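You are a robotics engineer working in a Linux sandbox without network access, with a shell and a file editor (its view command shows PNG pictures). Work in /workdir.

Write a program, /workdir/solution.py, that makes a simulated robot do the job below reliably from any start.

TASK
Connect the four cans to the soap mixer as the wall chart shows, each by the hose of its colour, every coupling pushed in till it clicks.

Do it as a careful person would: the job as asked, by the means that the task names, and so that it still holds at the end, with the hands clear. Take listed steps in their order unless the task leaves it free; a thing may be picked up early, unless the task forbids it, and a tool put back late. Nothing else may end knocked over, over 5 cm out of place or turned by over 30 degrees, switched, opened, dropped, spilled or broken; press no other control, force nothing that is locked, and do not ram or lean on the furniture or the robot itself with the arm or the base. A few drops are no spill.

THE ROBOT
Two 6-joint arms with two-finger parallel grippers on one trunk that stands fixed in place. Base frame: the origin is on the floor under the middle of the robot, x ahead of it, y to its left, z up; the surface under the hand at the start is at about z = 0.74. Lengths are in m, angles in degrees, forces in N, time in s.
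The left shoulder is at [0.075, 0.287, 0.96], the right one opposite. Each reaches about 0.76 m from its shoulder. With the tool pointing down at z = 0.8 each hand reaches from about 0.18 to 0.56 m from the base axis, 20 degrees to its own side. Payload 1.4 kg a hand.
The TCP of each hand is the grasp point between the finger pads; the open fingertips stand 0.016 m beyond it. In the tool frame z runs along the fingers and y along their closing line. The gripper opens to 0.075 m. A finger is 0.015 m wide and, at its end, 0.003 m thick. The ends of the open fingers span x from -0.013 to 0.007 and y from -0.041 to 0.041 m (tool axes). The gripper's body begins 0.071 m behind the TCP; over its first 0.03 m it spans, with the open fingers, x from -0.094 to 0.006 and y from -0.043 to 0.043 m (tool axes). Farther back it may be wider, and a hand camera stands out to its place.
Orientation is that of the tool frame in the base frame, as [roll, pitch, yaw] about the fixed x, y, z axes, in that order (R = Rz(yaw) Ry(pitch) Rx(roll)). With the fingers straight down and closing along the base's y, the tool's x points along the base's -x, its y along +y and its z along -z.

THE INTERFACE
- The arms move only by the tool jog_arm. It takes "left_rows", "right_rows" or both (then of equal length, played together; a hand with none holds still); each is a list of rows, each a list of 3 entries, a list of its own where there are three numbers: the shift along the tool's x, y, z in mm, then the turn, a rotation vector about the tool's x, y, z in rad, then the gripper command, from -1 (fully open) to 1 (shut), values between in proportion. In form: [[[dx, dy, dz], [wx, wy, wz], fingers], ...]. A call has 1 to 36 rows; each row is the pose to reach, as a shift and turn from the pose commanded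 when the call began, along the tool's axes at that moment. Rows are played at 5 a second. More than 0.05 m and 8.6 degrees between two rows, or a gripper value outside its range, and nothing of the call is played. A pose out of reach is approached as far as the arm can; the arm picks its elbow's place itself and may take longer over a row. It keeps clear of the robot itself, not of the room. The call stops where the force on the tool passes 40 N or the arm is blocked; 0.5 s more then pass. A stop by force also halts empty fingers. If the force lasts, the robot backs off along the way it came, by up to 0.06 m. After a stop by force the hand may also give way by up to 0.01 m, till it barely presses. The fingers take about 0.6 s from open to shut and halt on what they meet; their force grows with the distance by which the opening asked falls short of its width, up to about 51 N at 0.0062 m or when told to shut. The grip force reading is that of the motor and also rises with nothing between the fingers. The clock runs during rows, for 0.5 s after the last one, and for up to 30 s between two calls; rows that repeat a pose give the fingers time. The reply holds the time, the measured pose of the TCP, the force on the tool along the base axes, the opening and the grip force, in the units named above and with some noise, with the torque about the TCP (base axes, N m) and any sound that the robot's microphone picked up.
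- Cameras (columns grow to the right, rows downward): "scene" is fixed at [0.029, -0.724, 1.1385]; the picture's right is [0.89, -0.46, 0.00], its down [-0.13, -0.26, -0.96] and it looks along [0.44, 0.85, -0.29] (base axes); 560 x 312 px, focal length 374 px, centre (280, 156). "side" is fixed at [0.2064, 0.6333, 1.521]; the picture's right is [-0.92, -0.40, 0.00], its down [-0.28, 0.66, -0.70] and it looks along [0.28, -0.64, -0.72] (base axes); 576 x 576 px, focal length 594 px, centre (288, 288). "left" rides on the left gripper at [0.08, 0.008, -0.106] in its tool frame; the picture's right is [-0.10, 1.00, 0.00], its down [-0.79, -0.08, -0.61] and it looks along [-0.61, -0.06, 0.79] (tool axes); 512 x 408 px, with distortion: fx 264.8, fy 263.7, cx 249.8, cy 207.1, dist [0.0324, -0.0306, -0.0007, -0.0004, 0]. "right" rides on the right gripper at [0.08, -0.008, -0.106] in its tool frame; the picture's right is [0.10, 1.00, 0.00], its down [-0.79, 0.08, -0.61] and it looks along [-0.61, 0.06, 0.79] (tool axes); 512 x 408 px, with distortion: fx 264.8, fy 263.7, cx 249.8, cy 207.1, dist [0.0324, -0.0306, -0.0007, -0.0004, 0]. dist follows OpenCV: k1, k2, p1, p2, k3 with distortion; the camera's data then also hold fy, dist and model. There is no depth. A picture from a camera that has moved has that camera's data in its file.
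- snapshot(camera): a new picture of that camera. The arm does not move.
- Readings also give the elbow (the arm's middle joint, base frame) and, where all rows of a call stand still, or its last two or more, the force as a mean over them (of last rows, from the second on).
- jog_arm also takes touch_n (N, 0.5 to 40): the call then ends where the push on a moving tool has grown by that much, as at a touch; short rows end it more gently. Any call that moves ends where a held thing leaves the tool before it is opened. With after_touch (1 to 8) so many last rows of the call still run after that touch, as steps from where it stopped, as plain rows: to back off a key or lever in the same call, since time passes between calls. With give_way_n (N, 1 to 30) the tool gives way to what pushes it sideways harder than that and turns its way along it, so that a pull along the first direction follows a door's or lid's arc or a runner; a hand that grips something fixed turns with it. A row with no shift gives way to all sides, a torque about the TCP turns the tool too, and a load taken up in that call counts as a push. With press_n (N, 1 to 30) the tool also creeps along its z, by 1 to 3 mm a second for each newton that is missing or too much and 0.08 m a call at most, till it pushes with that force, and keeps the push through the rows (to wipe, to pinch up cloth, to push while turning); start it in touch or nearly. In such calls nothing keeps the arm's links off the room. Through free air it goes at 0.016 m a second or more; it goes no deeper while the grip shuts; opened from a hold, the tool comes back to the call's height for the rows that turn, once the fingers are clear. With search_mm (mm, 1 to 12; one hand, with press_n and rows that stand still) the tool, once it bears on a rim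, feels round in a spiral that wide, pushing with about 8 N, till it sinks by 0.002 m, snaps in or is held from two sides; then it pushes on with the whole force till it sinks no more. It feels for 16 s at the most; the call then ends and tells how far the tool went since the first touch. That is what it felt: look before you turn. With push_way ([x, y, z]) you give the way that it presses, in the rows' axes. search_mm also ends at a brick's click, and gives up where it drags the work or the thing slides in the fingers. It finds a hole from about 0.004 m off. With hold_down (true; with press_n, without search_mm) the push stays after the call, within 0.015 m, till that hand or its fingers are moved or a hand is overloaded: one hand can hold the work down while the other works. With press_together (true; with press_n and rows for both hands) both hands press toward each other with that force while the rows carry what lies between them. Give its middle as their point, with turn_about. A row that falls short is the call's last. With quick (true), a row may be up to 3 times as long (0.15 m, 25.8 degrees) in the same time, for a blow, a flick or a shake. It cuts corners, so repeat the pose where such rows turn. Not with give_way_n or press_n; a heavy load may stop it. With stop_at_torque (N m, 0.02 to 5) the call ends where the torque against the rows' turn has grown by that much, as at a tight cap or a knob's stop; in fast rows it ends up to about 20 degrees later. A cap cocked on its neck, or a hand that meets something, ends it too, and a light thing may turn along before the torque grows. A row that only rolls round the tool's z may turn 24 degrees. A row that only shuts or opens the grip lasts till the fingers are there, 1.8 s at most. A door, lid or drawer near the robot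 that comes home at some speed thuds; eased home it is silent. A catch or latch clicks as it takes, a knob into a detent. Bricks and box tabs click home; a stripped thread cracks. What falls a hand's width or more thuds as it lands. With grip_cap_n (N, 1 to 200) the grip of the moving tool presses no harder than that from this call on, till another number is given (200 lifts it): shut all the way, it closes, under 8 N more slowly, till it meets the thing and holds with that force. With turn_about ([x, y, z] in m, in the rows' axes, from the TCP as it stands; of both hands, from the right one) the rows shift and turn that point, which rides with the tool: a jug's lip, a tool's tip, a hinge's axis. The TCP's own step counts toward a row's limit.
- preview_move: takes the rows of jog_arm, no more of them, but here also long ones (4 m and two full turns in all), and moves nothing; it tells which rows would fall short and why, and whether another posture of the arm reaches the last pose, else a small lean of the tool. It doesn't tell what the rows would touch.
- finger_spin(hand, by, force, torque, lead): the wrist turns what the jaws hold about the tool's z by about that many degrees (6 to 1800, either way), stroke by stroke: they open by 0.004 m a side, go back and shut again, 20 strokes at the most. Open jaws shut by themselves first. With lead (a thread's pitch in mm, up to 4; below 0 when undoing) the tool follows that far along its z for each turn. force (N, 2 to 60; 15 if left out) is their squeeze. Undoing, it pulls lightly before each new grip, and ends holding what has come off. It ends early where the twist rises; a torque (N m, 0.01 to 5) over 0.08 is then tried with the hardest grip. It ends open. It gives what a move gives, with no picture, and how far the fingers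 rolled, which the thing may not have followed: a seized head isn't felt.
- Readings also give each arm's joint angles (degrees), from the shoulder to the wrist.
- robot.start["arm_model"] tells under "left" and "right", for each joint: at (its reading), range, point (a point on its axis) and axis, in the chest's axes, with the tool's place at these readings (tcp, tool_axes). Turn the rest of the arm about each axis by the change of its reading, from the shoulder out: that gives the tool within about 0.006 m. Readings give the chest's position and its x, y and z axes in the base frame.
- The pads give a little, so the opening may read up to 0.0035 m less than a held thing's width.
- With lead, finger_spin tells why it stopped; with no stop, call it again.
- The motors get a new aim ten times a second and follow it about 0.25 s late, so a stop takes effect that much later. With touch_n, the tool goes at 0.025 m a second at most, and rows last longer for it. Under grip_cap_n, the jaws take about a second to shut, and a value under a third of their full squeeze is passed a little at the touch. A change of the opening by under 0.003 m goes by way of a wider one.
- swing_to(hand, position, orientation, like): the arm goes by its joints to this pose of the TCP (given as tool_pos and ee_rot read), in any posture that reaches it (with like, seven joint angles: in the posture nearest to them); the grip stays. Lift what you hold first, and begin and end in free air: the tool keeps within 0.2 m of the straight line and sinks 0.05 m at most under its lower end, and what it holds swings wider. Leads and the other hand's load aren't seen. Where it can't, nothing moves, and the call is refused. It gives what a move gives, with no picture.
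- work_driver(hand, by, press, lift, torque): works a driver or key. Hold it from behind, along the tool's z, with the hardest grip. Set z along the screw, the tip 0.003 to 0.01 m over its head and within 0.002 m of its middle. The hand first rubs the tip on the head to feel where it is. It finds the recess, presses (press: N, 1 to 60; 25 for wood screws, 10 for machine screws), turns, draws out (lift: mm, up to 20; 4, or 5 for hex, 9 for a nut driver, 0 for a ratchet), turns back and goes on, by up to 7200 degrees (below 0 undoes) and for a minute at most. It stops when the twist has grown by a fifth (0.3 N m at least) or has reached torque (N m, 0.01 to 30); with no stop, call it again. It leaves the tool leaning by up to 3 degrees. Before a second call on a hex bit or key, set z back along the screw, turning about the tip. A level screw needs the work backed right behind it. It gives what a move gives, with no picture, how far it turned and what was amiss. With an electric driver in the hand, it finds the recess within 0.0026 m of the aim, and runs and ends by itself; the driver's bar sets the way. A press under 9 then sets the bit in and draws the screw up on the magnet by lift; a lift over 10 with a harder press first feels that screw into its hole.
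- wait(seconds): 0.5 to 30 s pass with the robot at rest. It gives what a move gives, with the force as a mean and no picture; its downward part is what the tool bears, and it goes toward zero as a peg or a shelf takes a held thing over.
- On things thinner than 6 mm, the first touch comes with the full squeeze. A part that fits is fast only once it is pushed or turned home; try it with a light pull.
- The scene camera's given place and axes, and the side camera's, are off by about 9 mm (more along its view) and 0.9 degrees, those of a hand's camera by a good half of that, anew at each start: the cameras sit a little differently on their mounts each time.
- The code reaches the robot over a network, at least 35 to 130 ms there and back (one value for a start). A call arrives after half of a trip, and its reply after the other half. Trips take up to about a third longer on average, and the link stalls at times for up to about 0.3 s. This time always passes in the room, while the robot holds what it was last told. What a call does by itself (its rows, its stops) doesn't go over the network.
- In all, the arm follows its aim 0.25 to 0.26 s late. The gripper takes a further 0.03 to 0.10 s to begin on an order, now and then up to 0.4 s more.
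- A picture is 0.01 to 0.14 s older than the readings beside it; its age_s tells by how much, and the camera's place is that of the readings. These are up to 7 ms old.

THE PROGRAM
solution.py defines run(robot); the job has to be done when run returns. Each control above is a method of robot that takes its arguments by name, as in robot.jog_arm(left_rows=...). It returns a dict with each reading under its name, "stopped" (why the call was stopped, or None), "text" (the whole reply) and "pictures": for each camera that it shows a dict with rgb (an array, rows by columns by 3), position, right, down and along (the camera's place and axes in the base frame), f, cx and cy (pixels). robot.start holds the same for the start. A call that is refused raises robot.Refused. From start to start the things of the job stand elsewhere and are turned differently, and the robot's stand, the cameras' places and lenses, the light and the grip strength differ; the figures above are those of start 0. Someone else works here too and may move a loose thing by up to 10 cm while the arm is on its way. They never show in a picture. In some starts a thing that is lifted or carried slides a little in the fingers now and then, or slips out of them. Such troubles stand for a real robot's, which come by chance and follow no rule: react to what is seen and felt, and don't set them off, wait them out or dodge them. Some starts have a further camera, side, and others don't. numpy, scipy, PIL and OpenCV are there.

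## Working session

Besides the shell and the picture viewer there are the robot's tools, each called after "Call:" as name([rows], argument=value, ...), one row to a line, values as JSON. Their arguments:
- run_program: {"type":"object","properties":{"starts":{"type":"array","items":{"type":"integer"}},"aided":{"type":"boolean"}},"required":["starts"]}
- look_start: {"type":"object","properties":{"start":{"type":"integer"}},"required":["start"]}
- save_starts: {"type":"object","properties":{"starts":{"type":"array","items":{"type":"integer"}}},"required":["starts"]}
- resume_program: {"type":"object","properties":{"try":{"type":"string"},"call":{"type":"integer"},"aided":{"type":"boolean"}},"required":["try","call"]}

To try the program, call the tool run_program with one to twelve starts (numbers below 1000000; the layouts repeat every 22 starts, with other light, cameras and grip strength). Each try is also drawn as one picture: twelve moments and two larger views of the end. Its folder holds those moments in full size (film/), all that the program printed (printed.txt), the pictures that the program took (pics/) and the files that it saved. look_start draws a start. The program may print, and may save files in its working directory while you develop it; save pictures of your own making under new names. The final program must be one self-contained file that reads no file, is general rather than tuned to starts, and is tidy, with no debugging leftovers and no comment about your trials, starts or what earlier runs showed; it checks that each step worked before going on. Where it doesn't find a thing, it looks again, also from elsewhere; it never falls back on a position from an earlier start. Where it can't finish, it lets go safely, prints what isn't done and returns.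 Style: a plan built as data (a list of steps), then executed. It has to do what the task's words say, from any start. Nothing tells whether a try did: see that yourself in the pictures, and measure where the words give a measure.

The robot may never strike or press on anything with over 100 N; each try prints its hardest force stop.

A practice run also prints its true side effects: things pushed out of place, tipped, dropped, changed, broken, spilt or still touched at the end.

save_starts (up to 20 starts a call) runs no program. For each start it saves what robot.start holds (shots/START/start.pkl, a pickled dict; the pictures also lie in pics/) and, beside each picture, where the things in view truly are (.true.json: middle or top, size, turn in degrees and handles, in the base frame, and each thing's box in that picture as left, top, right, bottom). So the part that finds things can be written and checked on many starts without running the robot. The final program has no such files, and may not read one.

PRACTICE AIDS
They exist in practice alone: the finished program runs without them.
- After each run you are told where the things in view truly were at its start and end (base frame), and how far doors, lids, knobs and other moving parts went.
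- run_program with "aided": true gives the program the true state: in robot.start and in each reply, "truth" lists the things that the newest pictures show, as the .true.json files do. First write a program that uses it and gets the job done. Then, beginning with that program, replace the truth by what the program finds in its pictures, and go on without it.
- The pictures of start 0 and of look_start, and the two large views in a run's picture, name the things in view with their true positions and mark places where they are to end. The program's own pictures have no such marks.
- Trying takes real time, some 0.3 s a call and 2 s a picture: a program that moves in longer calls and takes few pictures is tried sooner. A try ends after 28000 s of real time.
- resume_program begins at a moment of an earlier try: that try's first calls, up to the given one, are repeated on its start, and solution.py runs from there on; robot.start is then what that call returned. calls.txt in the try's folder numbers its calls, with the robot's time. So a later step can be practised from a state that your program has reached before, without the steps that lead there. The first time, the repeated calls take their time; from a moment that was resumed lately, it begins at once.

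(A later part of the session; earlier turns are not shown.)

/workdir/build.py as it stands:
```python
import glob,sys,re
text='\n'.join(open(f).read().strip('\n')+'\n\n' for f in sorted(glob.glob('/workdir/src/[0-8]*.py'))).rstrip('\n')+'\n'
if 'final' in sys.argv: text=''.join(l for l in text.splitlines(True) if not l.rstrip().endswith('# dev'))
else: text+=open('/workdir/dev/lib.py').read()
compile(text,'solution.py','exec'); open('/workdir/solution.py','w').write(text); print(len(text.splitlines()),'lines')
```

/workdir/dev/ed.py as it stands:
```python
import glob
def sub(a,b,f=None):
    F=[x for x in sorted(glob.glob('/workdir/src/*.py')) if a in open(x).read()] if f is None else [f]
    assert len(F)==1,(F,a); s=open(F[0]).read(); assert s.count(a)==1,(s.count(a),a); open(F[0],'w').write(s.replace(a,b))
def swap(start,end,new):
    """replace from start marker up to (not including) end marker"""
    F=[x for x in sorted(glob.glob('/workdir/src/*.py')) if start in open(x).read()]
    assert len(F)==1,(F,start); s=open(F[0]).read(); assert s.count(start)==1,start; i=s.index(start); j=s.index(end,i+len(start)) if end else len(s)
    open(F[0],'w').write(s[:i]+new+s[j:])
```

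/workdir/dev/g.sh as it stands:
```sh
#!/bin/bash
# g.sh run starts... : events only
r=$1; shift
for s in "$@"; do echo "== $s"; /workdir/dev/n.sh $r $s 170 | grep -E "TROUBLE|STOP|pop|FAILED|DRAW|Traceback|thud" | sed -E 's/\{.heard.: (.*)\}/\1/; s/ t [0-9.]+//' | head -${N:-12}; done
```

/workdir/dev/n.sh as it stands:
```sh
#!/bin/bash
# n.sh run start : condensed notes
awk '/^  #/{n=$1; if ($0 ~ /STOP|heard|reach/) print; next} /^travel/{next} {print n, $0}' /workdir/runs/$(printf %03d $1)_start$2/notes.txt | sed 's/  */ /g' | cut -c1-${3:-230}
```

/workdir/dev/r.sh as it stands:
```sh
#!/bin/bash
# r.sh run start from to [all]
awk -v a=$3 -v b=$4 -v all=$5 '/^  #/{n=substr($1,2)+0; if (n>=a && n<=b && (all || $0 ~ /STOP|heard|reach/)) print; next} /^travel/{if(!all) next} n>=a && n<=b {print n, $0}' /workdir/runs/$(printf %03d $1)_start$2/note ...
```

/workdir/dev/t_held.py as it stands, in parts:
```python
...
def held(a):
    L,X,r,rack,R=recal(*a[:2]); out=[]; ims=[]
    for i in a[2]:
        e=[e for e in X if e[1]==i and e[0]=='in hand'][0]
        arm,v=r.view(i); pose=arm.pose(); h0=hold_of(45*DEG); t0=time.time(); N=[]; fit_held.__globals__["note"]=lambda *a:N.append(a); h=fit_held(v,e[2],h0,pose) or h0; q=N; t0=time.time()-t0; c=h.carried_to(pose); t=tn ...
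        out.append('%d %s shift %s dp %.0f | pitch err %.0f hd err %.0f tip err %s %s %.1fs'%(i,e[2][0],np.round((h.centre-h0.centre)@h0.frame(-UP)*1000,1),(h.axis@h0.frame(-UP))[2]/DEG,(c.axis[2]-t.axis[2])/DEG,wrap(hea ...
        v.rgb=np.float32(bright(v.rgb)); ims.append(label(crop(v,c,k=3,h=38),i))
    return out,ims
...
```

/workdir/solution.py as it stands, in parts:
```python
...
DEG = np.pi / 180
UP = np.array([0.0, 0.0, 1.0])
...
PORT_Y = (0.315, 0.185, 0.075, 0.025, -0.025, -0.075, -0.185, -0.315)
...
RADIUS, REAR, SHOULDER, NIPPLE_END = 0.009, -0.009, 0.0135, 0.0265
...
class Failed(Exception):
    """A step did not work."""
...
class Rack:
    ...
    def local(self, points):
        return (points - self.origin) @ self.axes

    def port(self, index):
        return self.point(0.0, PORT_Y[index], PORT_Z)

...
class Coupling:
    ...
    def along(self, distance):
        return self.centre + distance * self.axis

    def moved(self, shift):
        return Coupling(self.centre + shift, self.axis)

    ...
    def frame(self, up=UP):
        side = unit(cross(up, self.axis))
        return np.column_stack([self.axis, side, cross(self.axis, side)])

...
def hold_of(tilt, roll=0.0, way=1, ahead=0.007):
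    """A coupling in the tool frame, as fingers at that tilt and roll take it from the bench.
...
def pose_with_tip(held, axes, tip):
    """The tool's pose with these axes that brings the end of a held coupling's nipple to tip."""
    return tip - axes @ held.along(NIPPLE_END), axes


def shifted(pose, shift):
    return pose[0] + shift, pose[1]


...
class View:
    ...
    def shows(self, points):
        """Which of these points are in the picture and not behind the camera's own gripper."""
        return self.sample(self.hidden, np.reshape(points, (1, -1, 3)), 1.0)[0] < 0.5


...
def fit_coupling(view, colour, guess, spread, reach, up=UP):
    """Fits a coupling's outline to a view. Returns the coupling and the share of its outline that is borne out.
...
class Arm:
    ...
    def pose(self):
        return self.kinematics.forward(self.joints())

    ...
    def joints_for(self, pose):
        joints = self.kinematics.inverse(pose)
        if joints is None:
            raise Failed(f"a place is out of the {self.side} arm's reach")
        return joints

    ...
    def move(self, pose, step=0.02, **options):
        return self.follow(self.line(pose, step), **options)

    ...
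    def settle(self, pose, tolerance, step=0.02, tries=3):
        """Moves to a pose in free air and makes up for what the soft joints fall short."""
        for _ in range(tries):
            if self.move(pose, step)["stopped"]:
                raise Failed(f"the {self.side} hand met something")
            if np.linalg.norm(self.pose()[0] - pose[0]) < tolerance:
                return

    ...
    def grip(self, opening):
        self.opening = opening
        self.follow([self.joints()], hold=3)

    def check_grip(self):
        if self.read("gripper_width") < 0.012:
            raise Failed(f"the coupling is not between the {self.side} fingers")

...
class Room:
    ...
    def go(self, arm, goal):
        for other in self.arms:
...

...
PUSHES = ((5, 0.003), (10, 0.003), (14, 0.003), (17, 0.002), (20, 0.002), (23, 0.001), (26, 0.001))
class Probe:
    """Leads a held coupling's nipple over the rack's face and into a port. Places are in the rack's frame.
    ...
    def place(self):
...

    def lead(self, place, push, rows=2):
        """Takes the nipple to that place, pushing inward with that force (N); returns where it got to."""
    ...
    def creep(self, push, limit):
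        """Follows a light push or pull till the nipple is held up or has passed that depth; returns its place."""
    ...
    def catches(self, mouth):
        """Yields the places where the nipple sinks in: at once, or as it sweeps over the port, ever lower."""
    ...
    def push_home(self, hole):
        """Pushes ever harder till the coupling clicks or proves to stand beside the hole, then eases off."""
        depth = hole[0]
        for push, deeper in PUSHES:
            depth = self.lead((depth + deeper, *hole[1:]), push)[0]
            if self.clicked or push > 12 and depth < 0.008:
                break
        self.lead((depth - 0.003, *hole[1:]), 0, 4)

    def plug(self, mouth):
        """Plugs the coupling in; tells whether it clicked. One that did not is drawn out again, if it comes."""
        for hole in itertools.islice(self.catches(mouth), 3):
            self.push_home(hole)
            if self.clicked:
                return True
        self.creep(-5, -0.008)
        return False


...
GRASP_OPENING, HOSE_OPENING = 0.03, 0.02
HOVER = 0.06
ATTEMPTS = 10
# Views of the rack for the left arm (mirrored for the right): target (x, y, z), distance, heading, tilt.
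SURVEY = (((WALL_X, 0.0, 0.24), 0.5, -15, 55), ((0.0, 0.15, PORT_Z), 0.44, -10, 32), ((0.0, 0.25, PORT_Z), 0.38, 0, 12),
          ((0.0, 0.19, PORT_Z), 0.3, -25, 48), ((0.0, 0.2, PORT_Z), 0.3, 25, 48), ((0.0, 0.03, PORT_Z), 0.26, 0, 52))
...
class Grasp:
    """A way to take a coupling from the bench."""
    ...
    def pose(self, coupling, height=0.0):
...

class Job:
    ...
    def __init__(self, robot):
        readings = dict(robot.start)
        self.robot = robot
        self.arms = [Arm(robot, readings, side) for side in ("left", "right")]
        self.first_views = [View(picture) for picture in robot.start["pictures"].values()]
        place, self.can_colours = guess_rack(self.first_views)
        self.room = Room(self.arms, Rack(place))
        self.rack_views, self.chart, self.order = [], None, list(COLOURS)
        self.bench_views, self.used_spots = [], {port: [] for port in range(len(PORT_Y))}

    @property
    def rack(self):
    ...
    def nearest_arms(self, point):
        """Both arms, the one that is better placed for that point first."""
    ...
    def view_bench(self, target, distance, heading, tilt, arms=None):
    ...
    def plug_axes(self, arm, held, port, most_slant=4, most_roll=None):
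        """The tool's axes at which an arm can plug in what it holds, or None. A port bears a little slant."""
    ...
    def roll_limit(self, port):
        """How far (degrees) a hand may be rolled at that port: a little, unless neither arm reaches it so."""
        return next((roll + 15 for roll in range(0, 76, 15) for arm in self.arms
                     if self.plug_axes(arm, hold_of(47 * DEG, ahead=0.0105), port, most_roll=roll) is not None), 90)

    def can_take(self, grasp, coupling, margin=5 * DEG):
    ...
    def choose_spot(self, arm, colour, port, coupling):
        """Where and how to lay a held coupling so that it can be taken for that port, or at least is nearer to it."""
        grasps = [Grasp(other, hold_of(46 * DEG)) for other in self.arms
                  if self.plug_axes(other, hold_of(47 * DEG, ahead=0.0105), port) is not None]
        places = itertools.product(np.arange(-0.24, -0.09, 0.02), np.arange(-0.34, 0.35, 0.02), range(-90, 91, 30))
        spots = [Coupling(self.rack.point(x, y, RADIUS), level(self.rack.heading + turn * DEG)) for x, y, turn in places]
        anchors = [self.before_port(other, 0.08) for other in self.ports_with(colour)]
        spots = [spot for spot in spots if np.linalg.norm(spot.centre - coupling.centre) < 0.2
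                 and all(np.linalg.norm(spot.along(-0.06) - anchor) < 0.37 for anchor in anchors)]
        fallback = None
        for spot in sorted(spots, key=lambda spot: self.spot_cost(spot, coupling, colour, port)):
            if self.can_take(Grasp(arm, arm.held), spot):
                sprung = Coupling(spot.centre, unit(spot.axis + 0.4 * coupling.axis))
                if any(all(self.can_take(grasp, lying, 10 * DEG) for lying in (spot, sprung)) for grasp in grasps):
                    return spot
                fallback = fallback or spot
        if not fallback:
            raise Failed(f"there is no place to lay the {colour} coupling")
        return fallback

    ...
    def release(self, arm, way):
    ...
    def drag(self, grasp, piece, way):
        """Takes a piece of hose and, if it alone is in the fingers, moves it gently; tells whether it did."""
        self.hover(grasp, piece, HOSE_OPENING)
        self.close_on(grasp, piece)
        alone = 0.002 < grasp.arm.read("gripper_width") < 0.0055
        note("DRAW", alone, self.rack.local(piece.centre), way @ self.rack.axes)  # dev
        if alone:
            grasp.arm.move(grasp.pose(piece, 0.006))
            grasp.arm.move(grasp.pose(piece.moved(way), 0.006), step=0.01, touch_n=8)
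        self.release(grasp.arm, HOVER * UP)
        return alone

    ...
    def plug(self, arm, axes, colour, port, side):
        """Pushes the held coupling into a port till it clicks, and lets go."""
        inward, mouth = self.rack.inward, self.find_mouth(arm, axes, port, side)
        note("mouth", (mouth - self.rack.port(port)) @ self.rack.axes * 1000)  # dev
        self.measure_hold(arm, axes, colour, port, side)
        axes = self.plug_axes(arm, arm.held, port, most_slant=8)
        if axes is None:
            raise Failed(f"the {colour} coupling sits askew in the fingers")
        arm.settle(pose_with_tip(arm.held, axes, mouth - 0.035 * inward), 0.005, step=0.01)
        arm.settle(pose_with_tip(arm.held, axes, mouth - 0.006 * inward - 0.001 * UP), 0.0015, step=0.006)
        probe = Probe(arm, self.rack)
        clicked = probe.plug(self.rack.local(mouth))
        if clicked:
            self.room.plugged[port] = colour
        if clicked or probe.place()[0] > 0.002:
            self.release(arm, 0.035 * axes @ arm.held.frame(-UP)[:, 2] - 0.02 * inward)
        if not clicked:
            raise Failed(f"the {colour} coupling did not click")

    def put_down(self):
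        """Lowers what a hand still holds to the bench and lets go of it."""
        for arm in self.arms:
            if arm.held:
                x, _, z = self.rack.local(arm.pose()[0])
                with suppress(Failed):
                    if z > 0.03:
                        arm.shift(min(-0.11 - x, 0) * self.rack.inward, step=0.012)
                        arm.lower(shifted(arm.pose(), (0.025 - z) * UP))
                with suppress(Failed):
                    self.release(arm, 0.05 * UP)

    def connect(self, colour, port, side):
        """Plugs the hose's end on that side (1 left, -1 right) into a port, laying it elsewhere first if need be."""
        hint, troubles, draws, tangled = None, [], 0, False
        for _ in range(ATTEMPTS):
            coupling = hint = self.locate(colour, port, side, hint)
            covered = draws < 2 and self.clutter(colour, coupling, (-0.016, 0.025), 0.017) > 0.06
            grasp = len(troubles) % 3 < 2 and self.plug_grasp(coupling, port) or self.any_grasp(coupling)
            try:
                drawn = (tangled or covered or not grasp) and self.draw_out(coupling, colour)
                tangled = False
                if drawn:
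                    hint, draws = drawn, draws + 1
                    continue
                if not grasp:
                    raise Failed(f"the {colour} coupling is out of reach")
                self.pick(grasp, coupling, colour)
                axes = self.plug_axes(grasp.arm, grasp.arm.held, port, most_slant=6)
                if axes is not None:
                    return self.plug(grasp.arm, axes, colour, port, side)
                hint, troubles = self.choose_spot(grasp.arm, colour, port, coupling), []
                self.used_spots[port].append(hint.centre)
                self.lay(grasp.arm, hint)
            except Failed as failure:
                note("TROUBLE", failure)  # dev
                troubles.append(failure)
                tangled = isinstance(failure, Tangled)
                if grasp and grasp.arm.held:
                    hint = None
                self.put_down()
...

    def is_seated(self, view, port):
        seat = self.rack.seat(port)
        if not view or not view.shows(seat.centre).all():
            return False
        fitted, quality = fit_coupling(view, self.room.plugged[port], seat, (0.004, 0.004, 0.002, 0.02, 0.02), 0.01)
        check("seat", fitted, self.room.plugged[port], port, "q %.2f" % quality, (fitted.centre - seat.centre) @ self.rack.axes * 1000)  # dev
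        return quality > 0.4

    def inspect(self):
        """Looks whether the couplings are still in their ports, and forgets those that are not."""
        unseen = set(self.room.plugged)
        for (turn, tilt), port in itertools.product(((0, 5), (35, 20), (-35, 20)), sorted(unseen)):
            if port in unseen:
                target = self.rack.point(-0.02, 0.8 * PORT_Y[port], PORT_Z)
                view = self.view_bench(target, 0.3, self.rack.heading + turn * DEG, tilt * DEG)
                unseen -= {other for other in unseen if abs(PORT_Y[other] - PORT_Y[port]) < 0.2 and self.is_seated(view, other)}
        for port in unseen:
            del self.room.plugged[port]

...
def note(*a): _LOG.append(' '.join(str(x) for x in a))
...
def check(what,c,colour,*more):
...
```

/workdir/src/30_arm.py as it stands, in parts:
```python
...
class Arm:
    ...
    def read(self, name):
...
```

```bash
cd /workdir/dev && cat > t_p.py <<'E'
import re,glob,sys,numpy as np
num=lambda s:[float(x) for x in re.findall(r'-?\d+\.?\d*',s)]
B=[];N=0;clk=[]
for run in sys.argv[1:]:
  for f in sorted(glob.glob('/workdir/runs/%03d_start*/notes.txt'%int(run))):
    for blk in open(f).read().split('\nmouth')[1:]:
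        P=[(int(m[0]),num(m[1]),num(m[2]),m[3]) for m in re.findall(r' P (-?\d+) aim \[.*?\] at (\[.*?\]) true (\[.*?\]) \S+ (CLICK)?',blk)]
        if not P: continue
        N+=1; cr=[p for p in P if p[0]==6][-1]; B.append((cr[1][0],cr[2][0],cr[1][0]-cr[2][0],sum(p[0]==3 for p in P)))
        clk+=[next((p[0] for p in P if p[3]),0)]
        if sum(p[0]==5 for p in P)>1: print(f[14:26],'face',cr[1][0],cr[2][0],[(p[1][0],p[2]) for p in P if p[0]==14])
B=np.array(B); print(N,'bias',np.percentile(B[:,2],[0,2,10,50,90,98,100]),'on face',np.percentile(B[B[:,1]<1,0],[0,50,90,100]),'sweeps',np.bincount(np.int32(B[:,3])),np.unique(clk,return_counts=True))
E
python3 t_p.py 12 14 15 16; ./r.sh 16 15 100 345 | grep -vE " P |hover|disc|kept" | cut -c1-120
```

```text
012_start0/n face 10.2 8.0 [(18.7, [13.0, 0.0, 0.0]), (19.4, [13.0, 1.0, -0.0]), (20.9, [13.0, 1.0, -0.0])]
012_start3/n face 0.3 1.0 [(7.7, [7.0, 0.0, 2.0]), (8.9, [8.0, -1.0, 1.0])]
014_start3/n face 0.5 1.0 [(7.7, [7.0, 0.0, 1.0]), (9.8, [8.0, 0.0, -0.0])]
014_start4/n face 4.3 0.0 [(7.4, [1.0, -5.0, 0.0]), (15.4, [9.0, -0.0, 0.0])]
014_start5/n face 7.0 -0.0 [(12.0, [1.0, 2.0, 6.0]), (19.3, [9.0, 0.0, 0.0])]
016_start13/ face -1.2 2.0 [(5.9, [8.0, 0.0, 1.0]), (7.4, [9.0, 0.0, -0.0]), (7.8, [10.0, 1.0, 0.0])]
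161 bias [-3.2  -1.94 -0.6   1.1   3.2   4.26  7.  ] on face [-2.    1.9   3.64  7.  ] sweeps [49  0 79 10  9  4  6  2  1  0  0  0  0  0  0  0  0  0  1] (array([ 0, 14, 17, 20, 23, 26]), array([ 1, 35, 74, 29, 16,  6]))
112 gripped 0.0044 off plan [0.172 4.085 -0.061]
112 DRAW True [-0.063 -0.06 0.009] [-0.018 0.078 0.]
118 located err [-4.2 -3.3 1.1] dh 0.5 pitch 0.9/0 q 0.91
120 NO DRAW
120 GRASP blue left tilt 45 way 1 roll 0 [-0.07 -0.122 0.012] -75
131 gripped 0.0167 off plan [-3.031 -2.204 -1.358]
133 caught 188
134 TROUBLE the coupling is not between the left fingers
 #135 l 4 [7.1 -32.6 -8.2] [0.4185, -0.1699, 0.8475] F [-3.9, 5.3, 0.5] w 0.0 STOP stopped in row 1 (left hand): the hel
145 located err [-5. 2.2 -1.9] dh 0.3 pitch -2.3/-1 q 1.00
153 gripped 0.0042 off plan [2.08 -0.468 -1.502]
153 DRAW True [-0.159 0.005 0.009] [0.003 0.08 0.]
159 located err [-4.6 1. -1.6] dh 0.8 pitch -2.0/-1 q 0.98
159 GRASP blue right tilt 45 way 1 roll 0 [-0.063 -0.074 0.009] -55
167 gripped 0.0165 off plan [-0.961 -1.43 -4.416]
169 caught 0
172 mouth [-0. 1.666 0.16]
175 in hand err [-4.2 3.9 -1.5] dh 1.5 pitch 2.6/1 tip change [-0.002 0.8 -0.395]
 #185 r 2 [-9.9 1.3 3.1] [0.4669, -0.124, 0.825] F [-9.5, 0.9, 1.5] w 0.0165 {'heard': 'snap'}
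188 STEP plug the green hose into its can
192 located err [-5.8 0.2 -3.1] dh -0.2 pitch 0.5/0 q 0.97
199 gripped 0.0042 off plan [-1.483 -0.681 1.723]
199 DRAW True [-0.045 -0.182 0.009] [-0.052 0.061 0.]
206 located err [-3.1 -0.5 -2.2] dh 0.8 pitch -2.0/0 q 0.94
206 GRASP green right tilt 45 way 1 roll 0 [-0.088 -0.17 0.009] -72
214 gripped 0.0165 off plan [-1.111 2.706 0.001]
216 caught 0
219 mouth [-0. -0.451 0.344]
222 in hand err [-2.4 4. -2.2] dh 1.4 pitch 0.3/0 tip change [-0.017 0.4 -0.9]
 #237 r 2 [-10.2 -0.9 2.9] [0.4709, -0.3706, 0.8192] F [-11.6, 0.6, -3.8] w 0.0165 {'heard': 'snap'}
240 STEP plug the green hose into the mixer
244 located err [4. 3.3 -0.5] dh 0.8 pitch -2.3/0 q 0.96
250 gripped 0.0042 off plan [-0.106 0.034 0.123]
250 DRAW True [-0.118 0.079 0.009] [0.031 -0.074 0.]
 #252 r 9 [76.2 -29.9 -3.3] {'touch_n': 8} [0.3748, 0.0385, 0.7666] F [-4.5, -4.6, 1.1] w 0.0042 STOP stopped in row 1 (
256 located err [7.2 4.5 -1.5] dh 0.2 pitch -0.6/0 q 0.81
256 GRASP green right tilt 45 way 1 roll 0 [-0.113 0.124 0.009] 88
267 gripped 0.0165 off plan [-0.413 1.076 0.078]
269 caught 284
271 caught 0
274 mouth [0. 1.072 -0.241]
277 in hand err [-2.4 4.4 -2.3] dh 0.2 pitch 2.7/1 tip change [-0.001 0.4 -0.526]
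 #290 r 2 [-8.8 1.4 2.4] [0.47, -0.0727, 0.822] F [-15.3, -2.3, -5.8] w 0.0165 {'heard': 'snap'}
293 STEP plug the yellow hose into its can
298 located err [-4.5 3.6 -1.6] dh 0.5 pitch 3.8/0 q 0.46
306 gripped 0.0042 off plan [0.322 -1.97 -0.231]
306 DRAW True [-0.137 0.115 0.009] [0.007 -0.08 0.]
 #308 r 10 [82.8 -4.5 -4.9] {'touch_n': 8} [0.3554, 0.0791, 0.7671] F [-3.5, -4.6, 1.2] w 0.004 STOP stopped in row 1 (r
312 located err [7.3 2.3 -0.8] dh -0.2 pitch 1.3/0 q 0.93
319 gripped 0.004 off plan [-0.527 -0.678 0.27]
319 DRAW True [-0.132 0.128 0.009] [0.005 -0.08 0.]
 #321 r 10 [83.6 4.4 -4.6] {'touch_n': 8} [0.3589, 0.0923, 0.7668] F [-4.4, -6.1, 1.2] w 0.004 STOP stopped in row 1 (ri
325 located err [6.5 2.3 -0.6] dh -0.0 pitch -0.4/0 q 0.91
325 GRASP yellow left tilt 0 way -1 roll 0 [-0.133 0.173 0.01] 95
337 gripped 0.0189 off plan [-0.178 2.363 -3.166]
337 TROUBLE another hose hangs on the yellow coupling
343 located err [0.4 3.3 -0.4] dh -0.2 pitch 0.9/0 q 0.76
```

```bash
cd /workdir/dev && python3 - <<'E'
from ed import *
sub('''        """Pushes ever harder till the coupling clicks or proves to stand beside the hole, then eases off."""''','''        """Pushes ever harder till the coupling clicks, then eases off; tells whether it clicked."""''')
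sub("            if self.clicked or push > 12 and depth < 0.008:\n","            if self.clicked:\n")
sub('''        self.lead((depth - 0.003, *hole[1:]), 0, 4)
''','''        self.lead((depth - 0.003, *hole[1:]), 0, 4)
        return self.clicked
''')
sub('''        for hole in itertools.islice(self.catches(mouth), 3):
            self.push_home(hole)
            if self.clicked:
                return True
        self.creep(-5, -0.008)
        return False
''','''        if not any(self.push_home(hole) for hole in itertools.islice(self.catches(mouth), 3)):
            self.creep(-5, -0.008)
''')
sub('''"""Plugs the coupling in; tells whether it clicked. One that did not is drawn out again, if it comes."""''','''"""Plugs the coupling in. One that does not click is drawn out again, if it comes lightly."""''')
swap('''        probe = Probe(arm, self.rack)
''',"    def put_down(self):",'''        probe = Probe(arm, self.rack)
        self.tried_ports.add(port)
        probe.plug(self.rack.local(mouth))
        self.leave_port(probe, colour, port)

    def leave_port(self, probe, colour, port):
        """Lets go of a coupling that is in its port, and checks that it has clicked."""
        arm = probe.arm
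        if probe.clicked:
            self.room.plugged[port] = colour
        if probe.clicked or probe.place()[0] > -0.002:
            self.release(arm, self.way_off(probe.axes, arm.held))
        if not probe.clicked:
            raise Failed(f"the {colour} coupling did not click")

    def way_off(self, axes, held):
        """The shift that takes the open fingers off a coupling in its port."""
        return 0.035 * axes @ held.frame(-UP)[:, 2] - 0.02 * self.rack.inward

    def push_again(self, colour, port):
        """Pushes home a coupling that was left hanging in its port; tells whether there was one."""
        arm = next((arm for arm in self.nearest_arms(self.rack.port(port)) if self.serves(arm, port)), None)
        view = arm and self.view_bench(self.rack.seat(port).centre, 0.22, self.rack.heading, 15 * DEG, [arm])
        coupling = self.seen_in_port(view, colour, port)
        if not coupling:
            self.tried_ports.discard(port)
            return False
        note("AGAIN", port)  # dev
        axes = self.plug_axes(arm, PLUG_HOLD, port)
        pose, arm.opening = pose_with_tip(PLUG_HOLD, axes, coupling.along(NIPPLE_END)), GRASP_OPENING
        self.room.go(arm, arm.joints_for(shifted(pose, self.way_off(axes, PLUG_HOLD))))
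        arm.settle(pose, 0.0015, step=0.008)
        arm.grip(0.0)
        arm.held = PLUG_HOLD
        probe = Probe(arm, self.rack)
        with suppress(Failed):
            arm.check_grip()
            probe.push_home(probe.place())
        self.leave_port(probe, colour, port)
        return True

''')
sub('''        grasps = [Grasp(other, hold_of(46 * DEG)) for other in self.arms
                  if self.plug_axes(other, hold_of(47 * DEG, ahead=0.0105), port) is not None]
''','''        grasps = [Grasp(other, hold_of(46 * DEG)) for other in self.arms if self.serves(other, port)]
''')
sub('''if self.plug_axes(arm, hold_of(47 * DEG, ahead=0.0105), port, most_roll=roll) is not None), 90)
''','''if self.plug_axes(arm, PLUG_HOLD, port, most_roll=roll) is not None), 90)

    def serves(self, arm, port):
        return self.plug_axes(arm, PLUG_HOLD, port) is not None
''')
sub("ATTEMPTS = 10\n","ATTEMPTS = 10\nPLUG_HOLD = hold_of(47 * DEG, ahead=0.0105)\n")
sub('''        for _ in range(ATTEMPTS):
''','''        for _ in range(ATTEMPTS):
            if port in self.tried_ports and self.push_again(colour, port):
                return
''')
sub("                    return self.plug(grasp.arm, axes, colour, port, side)\n","                    self.plug(grasp.arm, axes, colour, port, side)\n                    return\n")
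sub('''        self.bench_views, self.used_spots = [], {port: [] for port in range(len(PORT_Y))}
''','''        self.bench_views, self.used_spots = [], {port: [] for port in range(len(PORT_Y))}
        self.tried_ports = set()
''')
swap("    def is_seated(self, view, port):","    def inspect(self):",'''    def seen_in_port(self, view, colour, port):
        """The coupling of that colour that a view shows in a port, or None."""
        seat = self.rack.seat(port)
        if not view or not view.shows(seat.centre).all():
            return None
        fitted, quality = fit_coupling(view, colour, seat, (0.004, 0.004, 0.001, 0.02, 0.02), 0.01)
        check("seat", fitted, colour, port, "q %.2f" % quality, (fitted.centre - seat.centre) @ self.rack.axes * 1000)  # dev
        return fitted if quality > 0.4 else None

''')
sub('''                unseen -= {other for other in unseen if abs(PORT_Y[other] - PORT_Y[port]) < 0.2 and self.is_seated(view, other)}
''','''                nearby = [other for other in unseen if abs(PORT_Y[other] - PORT_Y[port]) < 0.2]
                unseen -= {other for other in nearby if self.seen_in_port(view, self.room.plugged[other], other)}
''')
sub('''            grasp.arm.move(grasp.pose(piece, 0.006))
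''','''            grasp.arm.move(grasp.pose(piece.moved(0.15 * way), 0.006))
''')
E
cat > hook_again.py <<'E'

_plug=Probe.plug; _n=[0]
def _plug2(self,mouth):
    global PUSHES
    _n[0]+=1
    if _n[0] in (2,3,6,8):
        keep=PUSHES; PUSHES=keep[:2]; self.push_home(next(self.catches(mouth))); PUSHES=keep
    else: _plug(self,mouth)
Probe.plug=_plug2
E
cd ..; python3 build.py; cat dev/hook_again.py >> solution.py
```

```text
1648 lines
```

Call:
run_program(starts=[13,18,19], aided=true)

```text
start 13: the program ran to its end; ended at 640 s after 441 calls; force stops 0; side effects: none; picture: runs/017_start13/film.png
truly, at the start (base frame, m): yellow hose middle [0.291, -0.037, 0.744]; yellow coupling middle [0.269, 0.215, 0.749], turned -3.0 degrees; yellow coupling middle [0.296, -0.289, 0.749], turned 176.0 degrees; blue hose middle [0.425, 0.075, 0.744]; blue coupling middle [0.427, 0.332, 0.749], turned -3.0 degrees; blue coupling middle [0.423, -0.182, 0.749], turned 179.0 degrees; red hose middle [0.289, 0.072, 0.745]; red coupling middle [0.337, 0.324, 0.749], turned -7.0 degrees; red coupling middle [0.248, -0.181, 0.749], turned 180.0 degrees; green hose middle [0.393, -0.007, 0.746]; green coupling middle [0.452, 0.242, 0.749], turned -10.0 degrees; green coupling middle [0.344, -0.26, 0.749], turned 171.0 degrees; water can middle [0.537, 0.18, 0.83], turned -90.0 degrees; soap base can middle [0.537, 0.31, 0.83], turned -90.0 degrees; soap mixer middle [0.538, -0.005, 0.826], turned -90.0 degrees; colour can middle [0.538, -0.19, 0.83], turned -90.0 degrees
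truly, at the end (base frame, m): yellow hose middle [0.368, 0.17, 0.767]; yellow coupling middle [0.482, 0.31, 0.795], turned -90.0 degrees; yellow coupling middle [0.482, 0.02, 0.795], turned -90.0 degrees; blue hose middle [0.366, 0.059, 0.763]; blue coupling middle [0.482, 0.181, 0.795], turned -90.0 degrees; blue coupling middle [0.481, -0.08, 0.795], turned -89.0 degrees; red hose middle [0.364, -0.053, 0.764]; red coupling middle [0.482, 0.07, 0.794], turned -90.0 degrees; red coupling middle [0.482, -0.189, 0.794], turned -91.0 degrees; green hose middle [0.369, -0.167, 0.764]; green coupling middle [0.482, -0.03, 0.794], turned -90.0 degrees; green coupling middle [0.482, -0.32, 0.794], turned -91.0 degrees; filling spout middle [0.33, 0.577, 0.793], turned -90.0 degrees; mould side middle [0.405, -0.515, 0.768], turned -180.0 degrees; yoke middle [0.395, -0.465, 0.755], turned -90.0 degrees; mould side middle [0.405, -0.565, 0.768], turned 0.0 degrees
calls 442 snaps 8 troubles 4 pops 0 lays 3 cpu 30

start 18: the program ran to its end; ended at 778 s after 510 calls; force stops 0; side effects: none; picture: runs/017_start18/film.png
truly, at the start (base frame, m): yellow hose middle [0.356, 0.067, 0.745]; yellow coupling middle [0.35, 0.321, 0.749], turned 0.0 degrees; yellow coupling middle [0.316, -0.181, 0.749], turned 163.0 degrees; blue hose middle [0.453, 0.067, 0.744]; blue coupling middle [0.448, 0.323, 0.749], turned 1.0 degrees; blue coupling middle [0.457, -0.19, 0.749], turned -179.0 degrees; red hose middle [0.344, -0.053, 0.744]; red coupling middle [0.297, 0.197, 0.749], turned 10.0 degrees; red coupling middle [0.392, -0.302, 0.749], turned -174.0 degrees; green hose middle [0.404, 0.073, 0.744]; green coupling middle [0.403, 0.329,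 0.749], turned 0.0 degrees; green coupling middle [0.405, -0.184, 0.749], turned -180.0 degrees; mould side middle [0.455, -0.465, 0.768], turned 180.0 degrees; yoke middle [0.445, -0.415, 0.755], turned -90.0 degrees; mould side middle [0.455, -0.515, 0.768], turned 0.0 degrees; yoke middle [0.31, -0.72, 0.755], turned 0.0 degrees
truly, at the end (base frame, m): yellow hose middle [0.418, 0.22, 0.765]; yellow coupling middle [0.532, 0.36, 0.795], turned -90.0 degrees; yellow coupling middle [0.532, 0.07, 0.794], turned -89.0 degrees; blue hose middle [0.416, 0.111, 0.762]; blue coupling middle [0.532, 0.23, 0.795], turned -90.0 degrees; blue coupling middle [0.532, -0.03, 0.795], turned -90.0 degrees; red hose middle [0.413, -0.002, 0.767]; red coupling middle [0.531, 0.12, 0.794], turned -90.0 degrees; red coupling middle [0.532, -0.139, 0.795], turned -90.0 degrees; green hose middle [0.421, -0.113, 0.767]; green coupling middle [0.532, 0.02, 0.795], turned 89.0 degrees; green coupling middle [0.531, -0.27, 0.795], turned -91.0 degrees; filling spout middle [0.38, 0.627, 0.793], turned -90.0 degrees; filling spout middle [0.38, 0.675, 0.793], turned -90.0 degrees; mould side middle [0.455, -0.465, 0.768], turned 180.0 degrees; mould side middle [0.455, -0.515, 0.768], turned 0.0 degrees
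calls 511 snaps 8 troubles 5 pops 0 lays 3 cpu 31

start 19: the program ran to its end; ended at 704 s after 459 calls; force stops 0; side effects: none; picture: runs/017_start19/film.png
truly, at the start (base frame, m): yellow hose middle [0.426, -0.054, 0.744]; yellow coupling middle [0.456, 0.197, 0.749], turned -15.0 degrees; yellow coupling middle [0.399, -0.306, 0.749], turned 170.0 degrees; blue hose middle [0.388, 0.135, 0.744]; blue coupling middle [0.427, 0.387, 0.749], turned -12.0 degrees; blue coupling middle [0.37, -0.121, 0.749], turned 175.0 degrees; red hose middle [0.253, 0.07, 0.744]; red coupling middle [0.23, 0.326, 0.749], turned 5.0 degrees; red coupling middle [0.278, -0.185, 0.749], turned -175.0 degrees; green hose middle [0.33, 0.091, 0.744]; green coupling middle [0.325, 0.347, 0.749], turned 1.0 degrees; green coupling middle [0.336, -0.166, 0.749], turned -179.0 degrees; scent can middle [0.537, -0.27, 0.83], turned -90.0 degrees; yoke middle [0.395, -0.415, 0.755], turned -90.0 degrees; mould side middle [0.405, -0.465, 0.768], turned 180.0 degrees; colour can middle [0.537, -0.14, 0.83], turned -90.0 degrees
truly, at the end (base frame, m): yellow hose middle [0.369, 0.222, 0.763]; yellow coupling middle [0.481, 0.36, 0.794], turned -90.0 degrees; yellow coupling middle [0.482, 0.07, 0.795], turned -90.0 degrees; blue hose middle [0.364, 0.113, 0.765]; blue coupling middle [0.482, 0.23, 0.794], turned -90.0 degrees; blue coupling middle [0.482, -0.03, 0.795], turned -90.0 degrees; red hose middle [0.362, -0.003, 0.766]; red coupling middle [0.481, 0.12, 0.794], turned -90.0 degrees; red coupling middle [0.482, -0.139, 0.795], turned -90.0 degrees; green hose middle [0.368, -0.119, 0.764]; green coupling middle [0.482, 0.02, 0.794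], turned -90.0 degrees; green coupling middle [0.481, -0.27, 0.794], turned -90.0 degrees; filling spout middle [0.33, 0.627, 0.793], turned -90.0 degrees; mould side middle [0.405, -0.465, 0.768], turned 180.0 degrees; mould side middle [0.405, -0.515, 0.768], turned 0.0 degrees; yoke middle [0.395, -0.415, 0.755], turned -90.0 degrees
calls 460 snaps 8 troubles 4 pops 0 lays 2 cpu 31
```

```bash
cd /workdir/dev && ./g.sh 17 13 18 19 | grep -v "did not click"; cat e5.py t_re.py; grep -v "^  #" ../runs/013_start8/notes.txt | tail -30 | cut -c1-260
```

```text
== 13
== 18
#135 DRAW True [-0.148 -0.174 0.009] [0.021 0.077 0. ]
#213 DRAW True [-0.176 -0.072 0.009] [ 0.041 -0.069 0. ]
 #215 r 9 [ 68.4 -19.4 -1.4] {'touch_n': 8} [0.4201, -0.0964, 0.7627] F [-1.1, -0.2, -0.1] w 0.0 STOP stopped in row 9 (right hand): the held thing left the tool 
#225 DRAW True [-0.155 -0.058 0.009] [ 0.077 -0.022 0. ]
 #227 r 8 [ 32.6 -58.4 -1.2] {'touch_n': 8} [0.4657, -0.035, 0.7648] F [6.4, 5.0, -1.1] w 0.0043 STOP stopped in row 8 (right hand): the force on the tool changed
#293 TROUBLE the green coupling has turned in the fingers
== 19
#104 DRAW True [-0.113 -0.024 0.009] [0.021 0.077 0. ]
#112 NO DRAW
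#299 DRAW True [-0.188 -0.005 0.009] [-0.034 -0.072 0. ]
 #301 r 9 [65.6 40.6 -2.2] {'touch_n': 8} [0.3069, 0.0298, 0.7597] F [-3.0, -4.7, 1.5] w 0.0042 STOP stopped in row 3 (right hand): the force on the tool changed 
#312 DRAW True [-0.191 -0.002 0.009] [-0.022 -0.077 0. ]

def _run(r):
    a=Arm(r,dict(r.start),'right'); rack=true_rack(things(r.start)); room=Room([a],rack); h=hold_of(45*DEG); a.opening=.017
    def P(roll,gap,above=0,yaw=0): return pose_with_tip(h,rot(yaw*DEG*UP)@pose_for(h.turned(-2*DEG,up=-UP),rack.seat(7),roll*DEG)[1],rack.point(-gap,PORT_Y[7],PORT_Z+above))
    room.travel(a,a.joints_for(P(0,.02,.1))); p0,R0=a.read_pose(); first=True
    for roll,yaw in ((0,0),(-30,0),(-45,0),(-60,0),(-75,0),(-90,0),(30,0),(60,0),(-60,-4)):
        out=[]
        for gap in (-.013,-.005,0,.005,.01,.015,.02,.03,.04):
            p,R=P(roll,gap,0,yaw); o=r.r.preview_move(right_rows=[[(1000*(p-p0)@R0).tolist(),rotvec(R0.T@R).tolist(),.5]])
            if first and gap in(-.013,.04): print({k:v for k,v in o.items() if k not in('pictures','truth') and 'left' not in k})
            note(roll,yaw,gap,o['text'][:300].replace('\n',' '))
        first=False
# re-calibrate a run with the current model and redo the coupling fits against truth
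from show import *
from multiprocessing import Pool
def things(o):
    t=o.get('truth') or []; return t['things'] if isinstance(t,dict) else t
def tnear(T,col,c):
    C=[t for t in T if t['name']==col+' coupling']
    if not C: return None
    t=min(C,key=lambda t:np.linalg.norm(t['centre']-c.centre)); d=level(np.radians(t['yaw']+90)); d*=np.sign(d@c.axis)
    return Coupling(np.array(t['centre']),unit(d+UP*np.tan((t['tilt']-90)*DEG)))
def recal(run,s):
    L,X=load_run(run,s); r=Replay(L); rack=true_rack(things(L[0][2])) or true_rack(truth(s%22)); cols=dict(zip(CAN_PORTS,COLOURS)); S=[]
    first=min(e[1] for e in X if e[0]!='cam')
    for h in ('left','right'):
        ids=[i for i in range(first-6) if L[i][0]=='snapshot' and L[i][1]['camera']==h][1:7]
        a=r.arms[h]; a.calibrate_mount([r.view(i)[1] for i in ids[:2]])
        for i in ids:
            v=view_of(L,X,i); P={k:find_port(v,rack,k,.08 if i in ids[:2] and k in cols else .02,cols.get(k)) for k in (CAN_PORTS if i in ids[:2] else range(8))}; P={k:p for k,p in P.items() if p is not None}
            if P: S.append((a,r.view(i)[1],P))
    R=calibrate(list(r.arms.values()),np.r_[rack.origin,rack.heading],S)
    return L,X,r,rack,R
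def one(a):
    L,X,r,rack,R=recal(*a); out=['%s rack err %s'%(a,(R.origin-rack.origin)*1000)]
    for e in X:
        if e[0]=='located':
            arm,v=r.view(e[1]); c=Coupling(e[3],e[4]); t=tnear(things(L[e[1]][2]),e[2],c)
            v0=view_of(L,X,e[1]); g=Coupling(v.on_plane(v0.pixel(c.centre),.749*UP,UP),level(heading_of(c.axis)))
            f,q=fit_coupling(v,e[2],g,(.006,.006,.006,.2,.15),.004)
            out.append('%d %s %s old %s new %s pitch %.0f/%.0f q %.2f'%(e[1],arm.side[0],e[2][0],np.round((c.centre-t.centre)*1000),np.round((f.centre-t.centre)*1000),f.axis[2]/DEG,t.axis[2]/DEG,q))
    return '\n'.join(out)
if __name__=='__main__': print('\n'.join(Pool(2).map(one,[(7,0),(7,1)])))
-90 0 0.02 right hand would fall short: row 1 (row 1: the arm would meet the robot's body; short by 0.06 m and 50.0 degrees; no clear posture reaches the last pose from here; it does with the tool turned by [0.0, 0.0, -15.0] degrees about the base axes)
-90 0 0.03 right hand would fall short: row 1 (row 1: the arm would meet the robot's body; short by 0.061 m and 51.0 degrees; no clear posture reaches the last pose from here; it does with the tool turned by [11.0, 0.0, -11.0] degrees about the base axes)
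-90 0 0.04 right hand would fall short: row 1 (row 1: the arm would meet the robot's body; short by 0.062 m and 51.0 degrees; no clear posture reaches the last pose from here; it does with the tool turned by [0.0, 0.0, -15.0] degrees about the base axes)
30 0 -0.013 right hand would fall short: row 1 (row 1: the arm would meet the robot's body; short by 0.057 m and 16.0 degrees; no clear posture reaches the last pose from here; it does with the tool turned by [-3.0, 11.0, -10.0] degrees about the base axes)
30 0 -0.005 right hand would fall short: row 1 (row 1: the arm would meet the robot's body; short by 0.056 m and 16.0 degrees; no clear posture reaches the last pose from here; it does with the tool turned by [-3.0, 11.0, -10.0] degrees about the base axes)
30 0 0 right hand would fall short: row 1 (row 1: the arm would meet the robot's body; short by 0.055 m and 16.0 degrees; no clear posture reaches the last pose from here; it does with the tool turned by [9.0, -1.0, 12.0] degrees about the base axes)
30 0 0.005 right hand would fall short: row 1 (row 1: the arm would meet the robot's body; short by 0.055 m and 16.0 degrees; no clear posture reaches the last pose from here; it does with the tool turned by [-6.0, 22.0, -19.0] degrees about the base axes)
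30 0 0.01 right hand would fall short: row 1 (row 1: the arm would meet the robot's body; short by 0.055 m and 16.0 degrees; no clear posture reaches the last pose from here; it does with the tool turned by [-6.0, 22.0, -19.0] degrees about the base axes)
30 0 0.015 right hand would fall short: row 1 (row 1: the arm would meet the robot's body; short by 0.055 m and 16.0 degrees; no clear posture reaches the last pose from here; it does with the tool turned by [-6.0, 22.0, -19.0] degrees about the base axes)
30 0 0.02 right hand would fall short: row 1 (row 1: the arm would meet the robot's body; short by 0.054 m and 16.0 degrees; no clear posture reaches the last pose from here; it does with the tool turned by [-6.0, 22.0, -19.0] degrees about the base axes)
30 0 0.03 right hand would fall short: row 1 (row 1: the arm would meet the robot's body; short by 0.055 m and 16.0 degrees; no clear posture reaches the last pose from here; it does with the tool turned by [-6.0, 22.0, -19.0] degrees about the base axes)
30 0 0.04 right hand would fall short: row 1 (row 1: the arm would meet the robot's body; short by 0.056 m and 16.0 degrees; no clear posture reaches the last pose from here; it does with the tool turned by [8.0, 29.0, -3.0] degrees about the base axes)
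60 0 -0.013 right hand would fall short: row 1 (row 1: the arm would meet the robot's body; short by 0.065 m and 35.0 degrees; no clear posture reaches the last pose from here; it does with the tool turned by [5.0, 5.0, 13.0] degrees about the base axes)
60 0 -0.005 right hand would fall short: row 1 (row 1: the arm would meet the robot's body; short by 0.063 m and 35.0 degrees; no clear posture reaches the last pose from here; it does with the tool turned by [5.0, 5.0, 13.0] degrees about the base axes)
60 0 0 right hand would fall short: row 1 (row 1: the arm would meet the robot's body; short by 0.063 m and 35.0 degrees; no clear posture reaches the last pose from here; it does with the tool turned by [5.0, 5.0, 13.0] degrees about the base axes)
60 0 0.005 right hand would fall short: row 1 (row 1: the arm would meet the robot's body; short by 0.062 m and 35.0 degrees; no clear posture reaches the last pose from here; it does with the tool turned by [5.0, 5.0, 13.0] degrees about the base axes)
60 0 0.01 right hand would fall short: row 1 (row 1: the arm would meet the robot's body; short by 0.062 m and 35.0 degrees; no clear posture reaches the last pose from here; it does with the tool turned by [0.0, -14.0, 5.0] degrees about the base axes)
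60 0 0.015 right hand would fall short: row 1 (row 1: the arm would meet the robot's body; short by 0.062 m and 35.0 degrees; no clear posture reaches the last pose from here; it does with the tool turned by [0.0, -14.0, 5.0] degrees about the base axes)
60 0 0.02 right hand would fall short: row 1 (row 1: the arm would meet the robot's body; short by 0.062 m and 35.0 degrees; no clear posture reaches the last pose from here; it does with the tool turned by [0.0, -14.0, 5.0] degrees about the base axes)
60 0 0.03 right hand would fall short: row 1 (row 1: the arm would meet the robot's body; short by 0.062 m and 35.0 degrees; no clear posture reaches the last pose from here; it does with the tool turned by [0.0, -14.0, 5.0] degrees about the base axes)
60 0 0.04 right hand would fall short: row 1 (row 1: the arm would meet the robot's body; short by 0.063 m and 35.0 degrees; no clear posture reaches the last pose from here; it does with the tool turned by [0.0, -14.0, 5.0] degrees about the base axes)
-60 -4 -0.013 every row is in reach
-60 -4 -0.005 right hand would fall short: row 1 (row 1: the arm would meet the robot's body; short by 0.044 m and 24.0 degrees; another posture of the arm reaches the last pose)
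-60 -4 0 right hand would fall short: row 1 (row 1: the arm would meet the robot's body; short by 0.05 m and 28.0 degrees; another posture of the arm reaches the last pose)
-60 -4 0.005 right hand would fall short: row 1 (row 1: the arm would meet the robot's body; short by 0.053 m and 30.0 degrees; another posture of the arm reaches the last pose)
-60 -4 0.01 right hand would fall short: row 1 (row 1: the arm would meet the robot's body; short by 0.053 m and 31.0 degrees; another posture of the arm reaches the last pose)
-60 -4 0.015 right hand would fall short: row 1 (row 1: the arm would meet the robot's body; short by 0.053 m and 31.0 degrees; another posture of the arm reaches the last pose)
-60 -4 0.02 right hand would fall short: row 1 (row 1: the arm would meet the robot's body; short by 0.054 m and 31.0 degrees; no clear posture reaches the last pose from here; it does with the tool turned by [-14.0, 2.0, -6.0] degrees about the base axes)
-60 -4 0.03 right hand would fall short: row 1 (row 1: the arm would meet the robot's body; short by 0.055 m and 31.0 degrees; no clear posture reaches the last pose from here; it does with the tool turned by [-14.0, 2.0, -6.0] degrees about the base axes)
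-60 -4 0.04 right hand would fall short: row 1 (row 1: the arm would meet the robot's body; short by 0.056 m and 32.0 degrees; no clear posture reaches the last pose from here; it does with the tool turned by [-6.0, 5.0, -13.0] degrees about the base axes)
```

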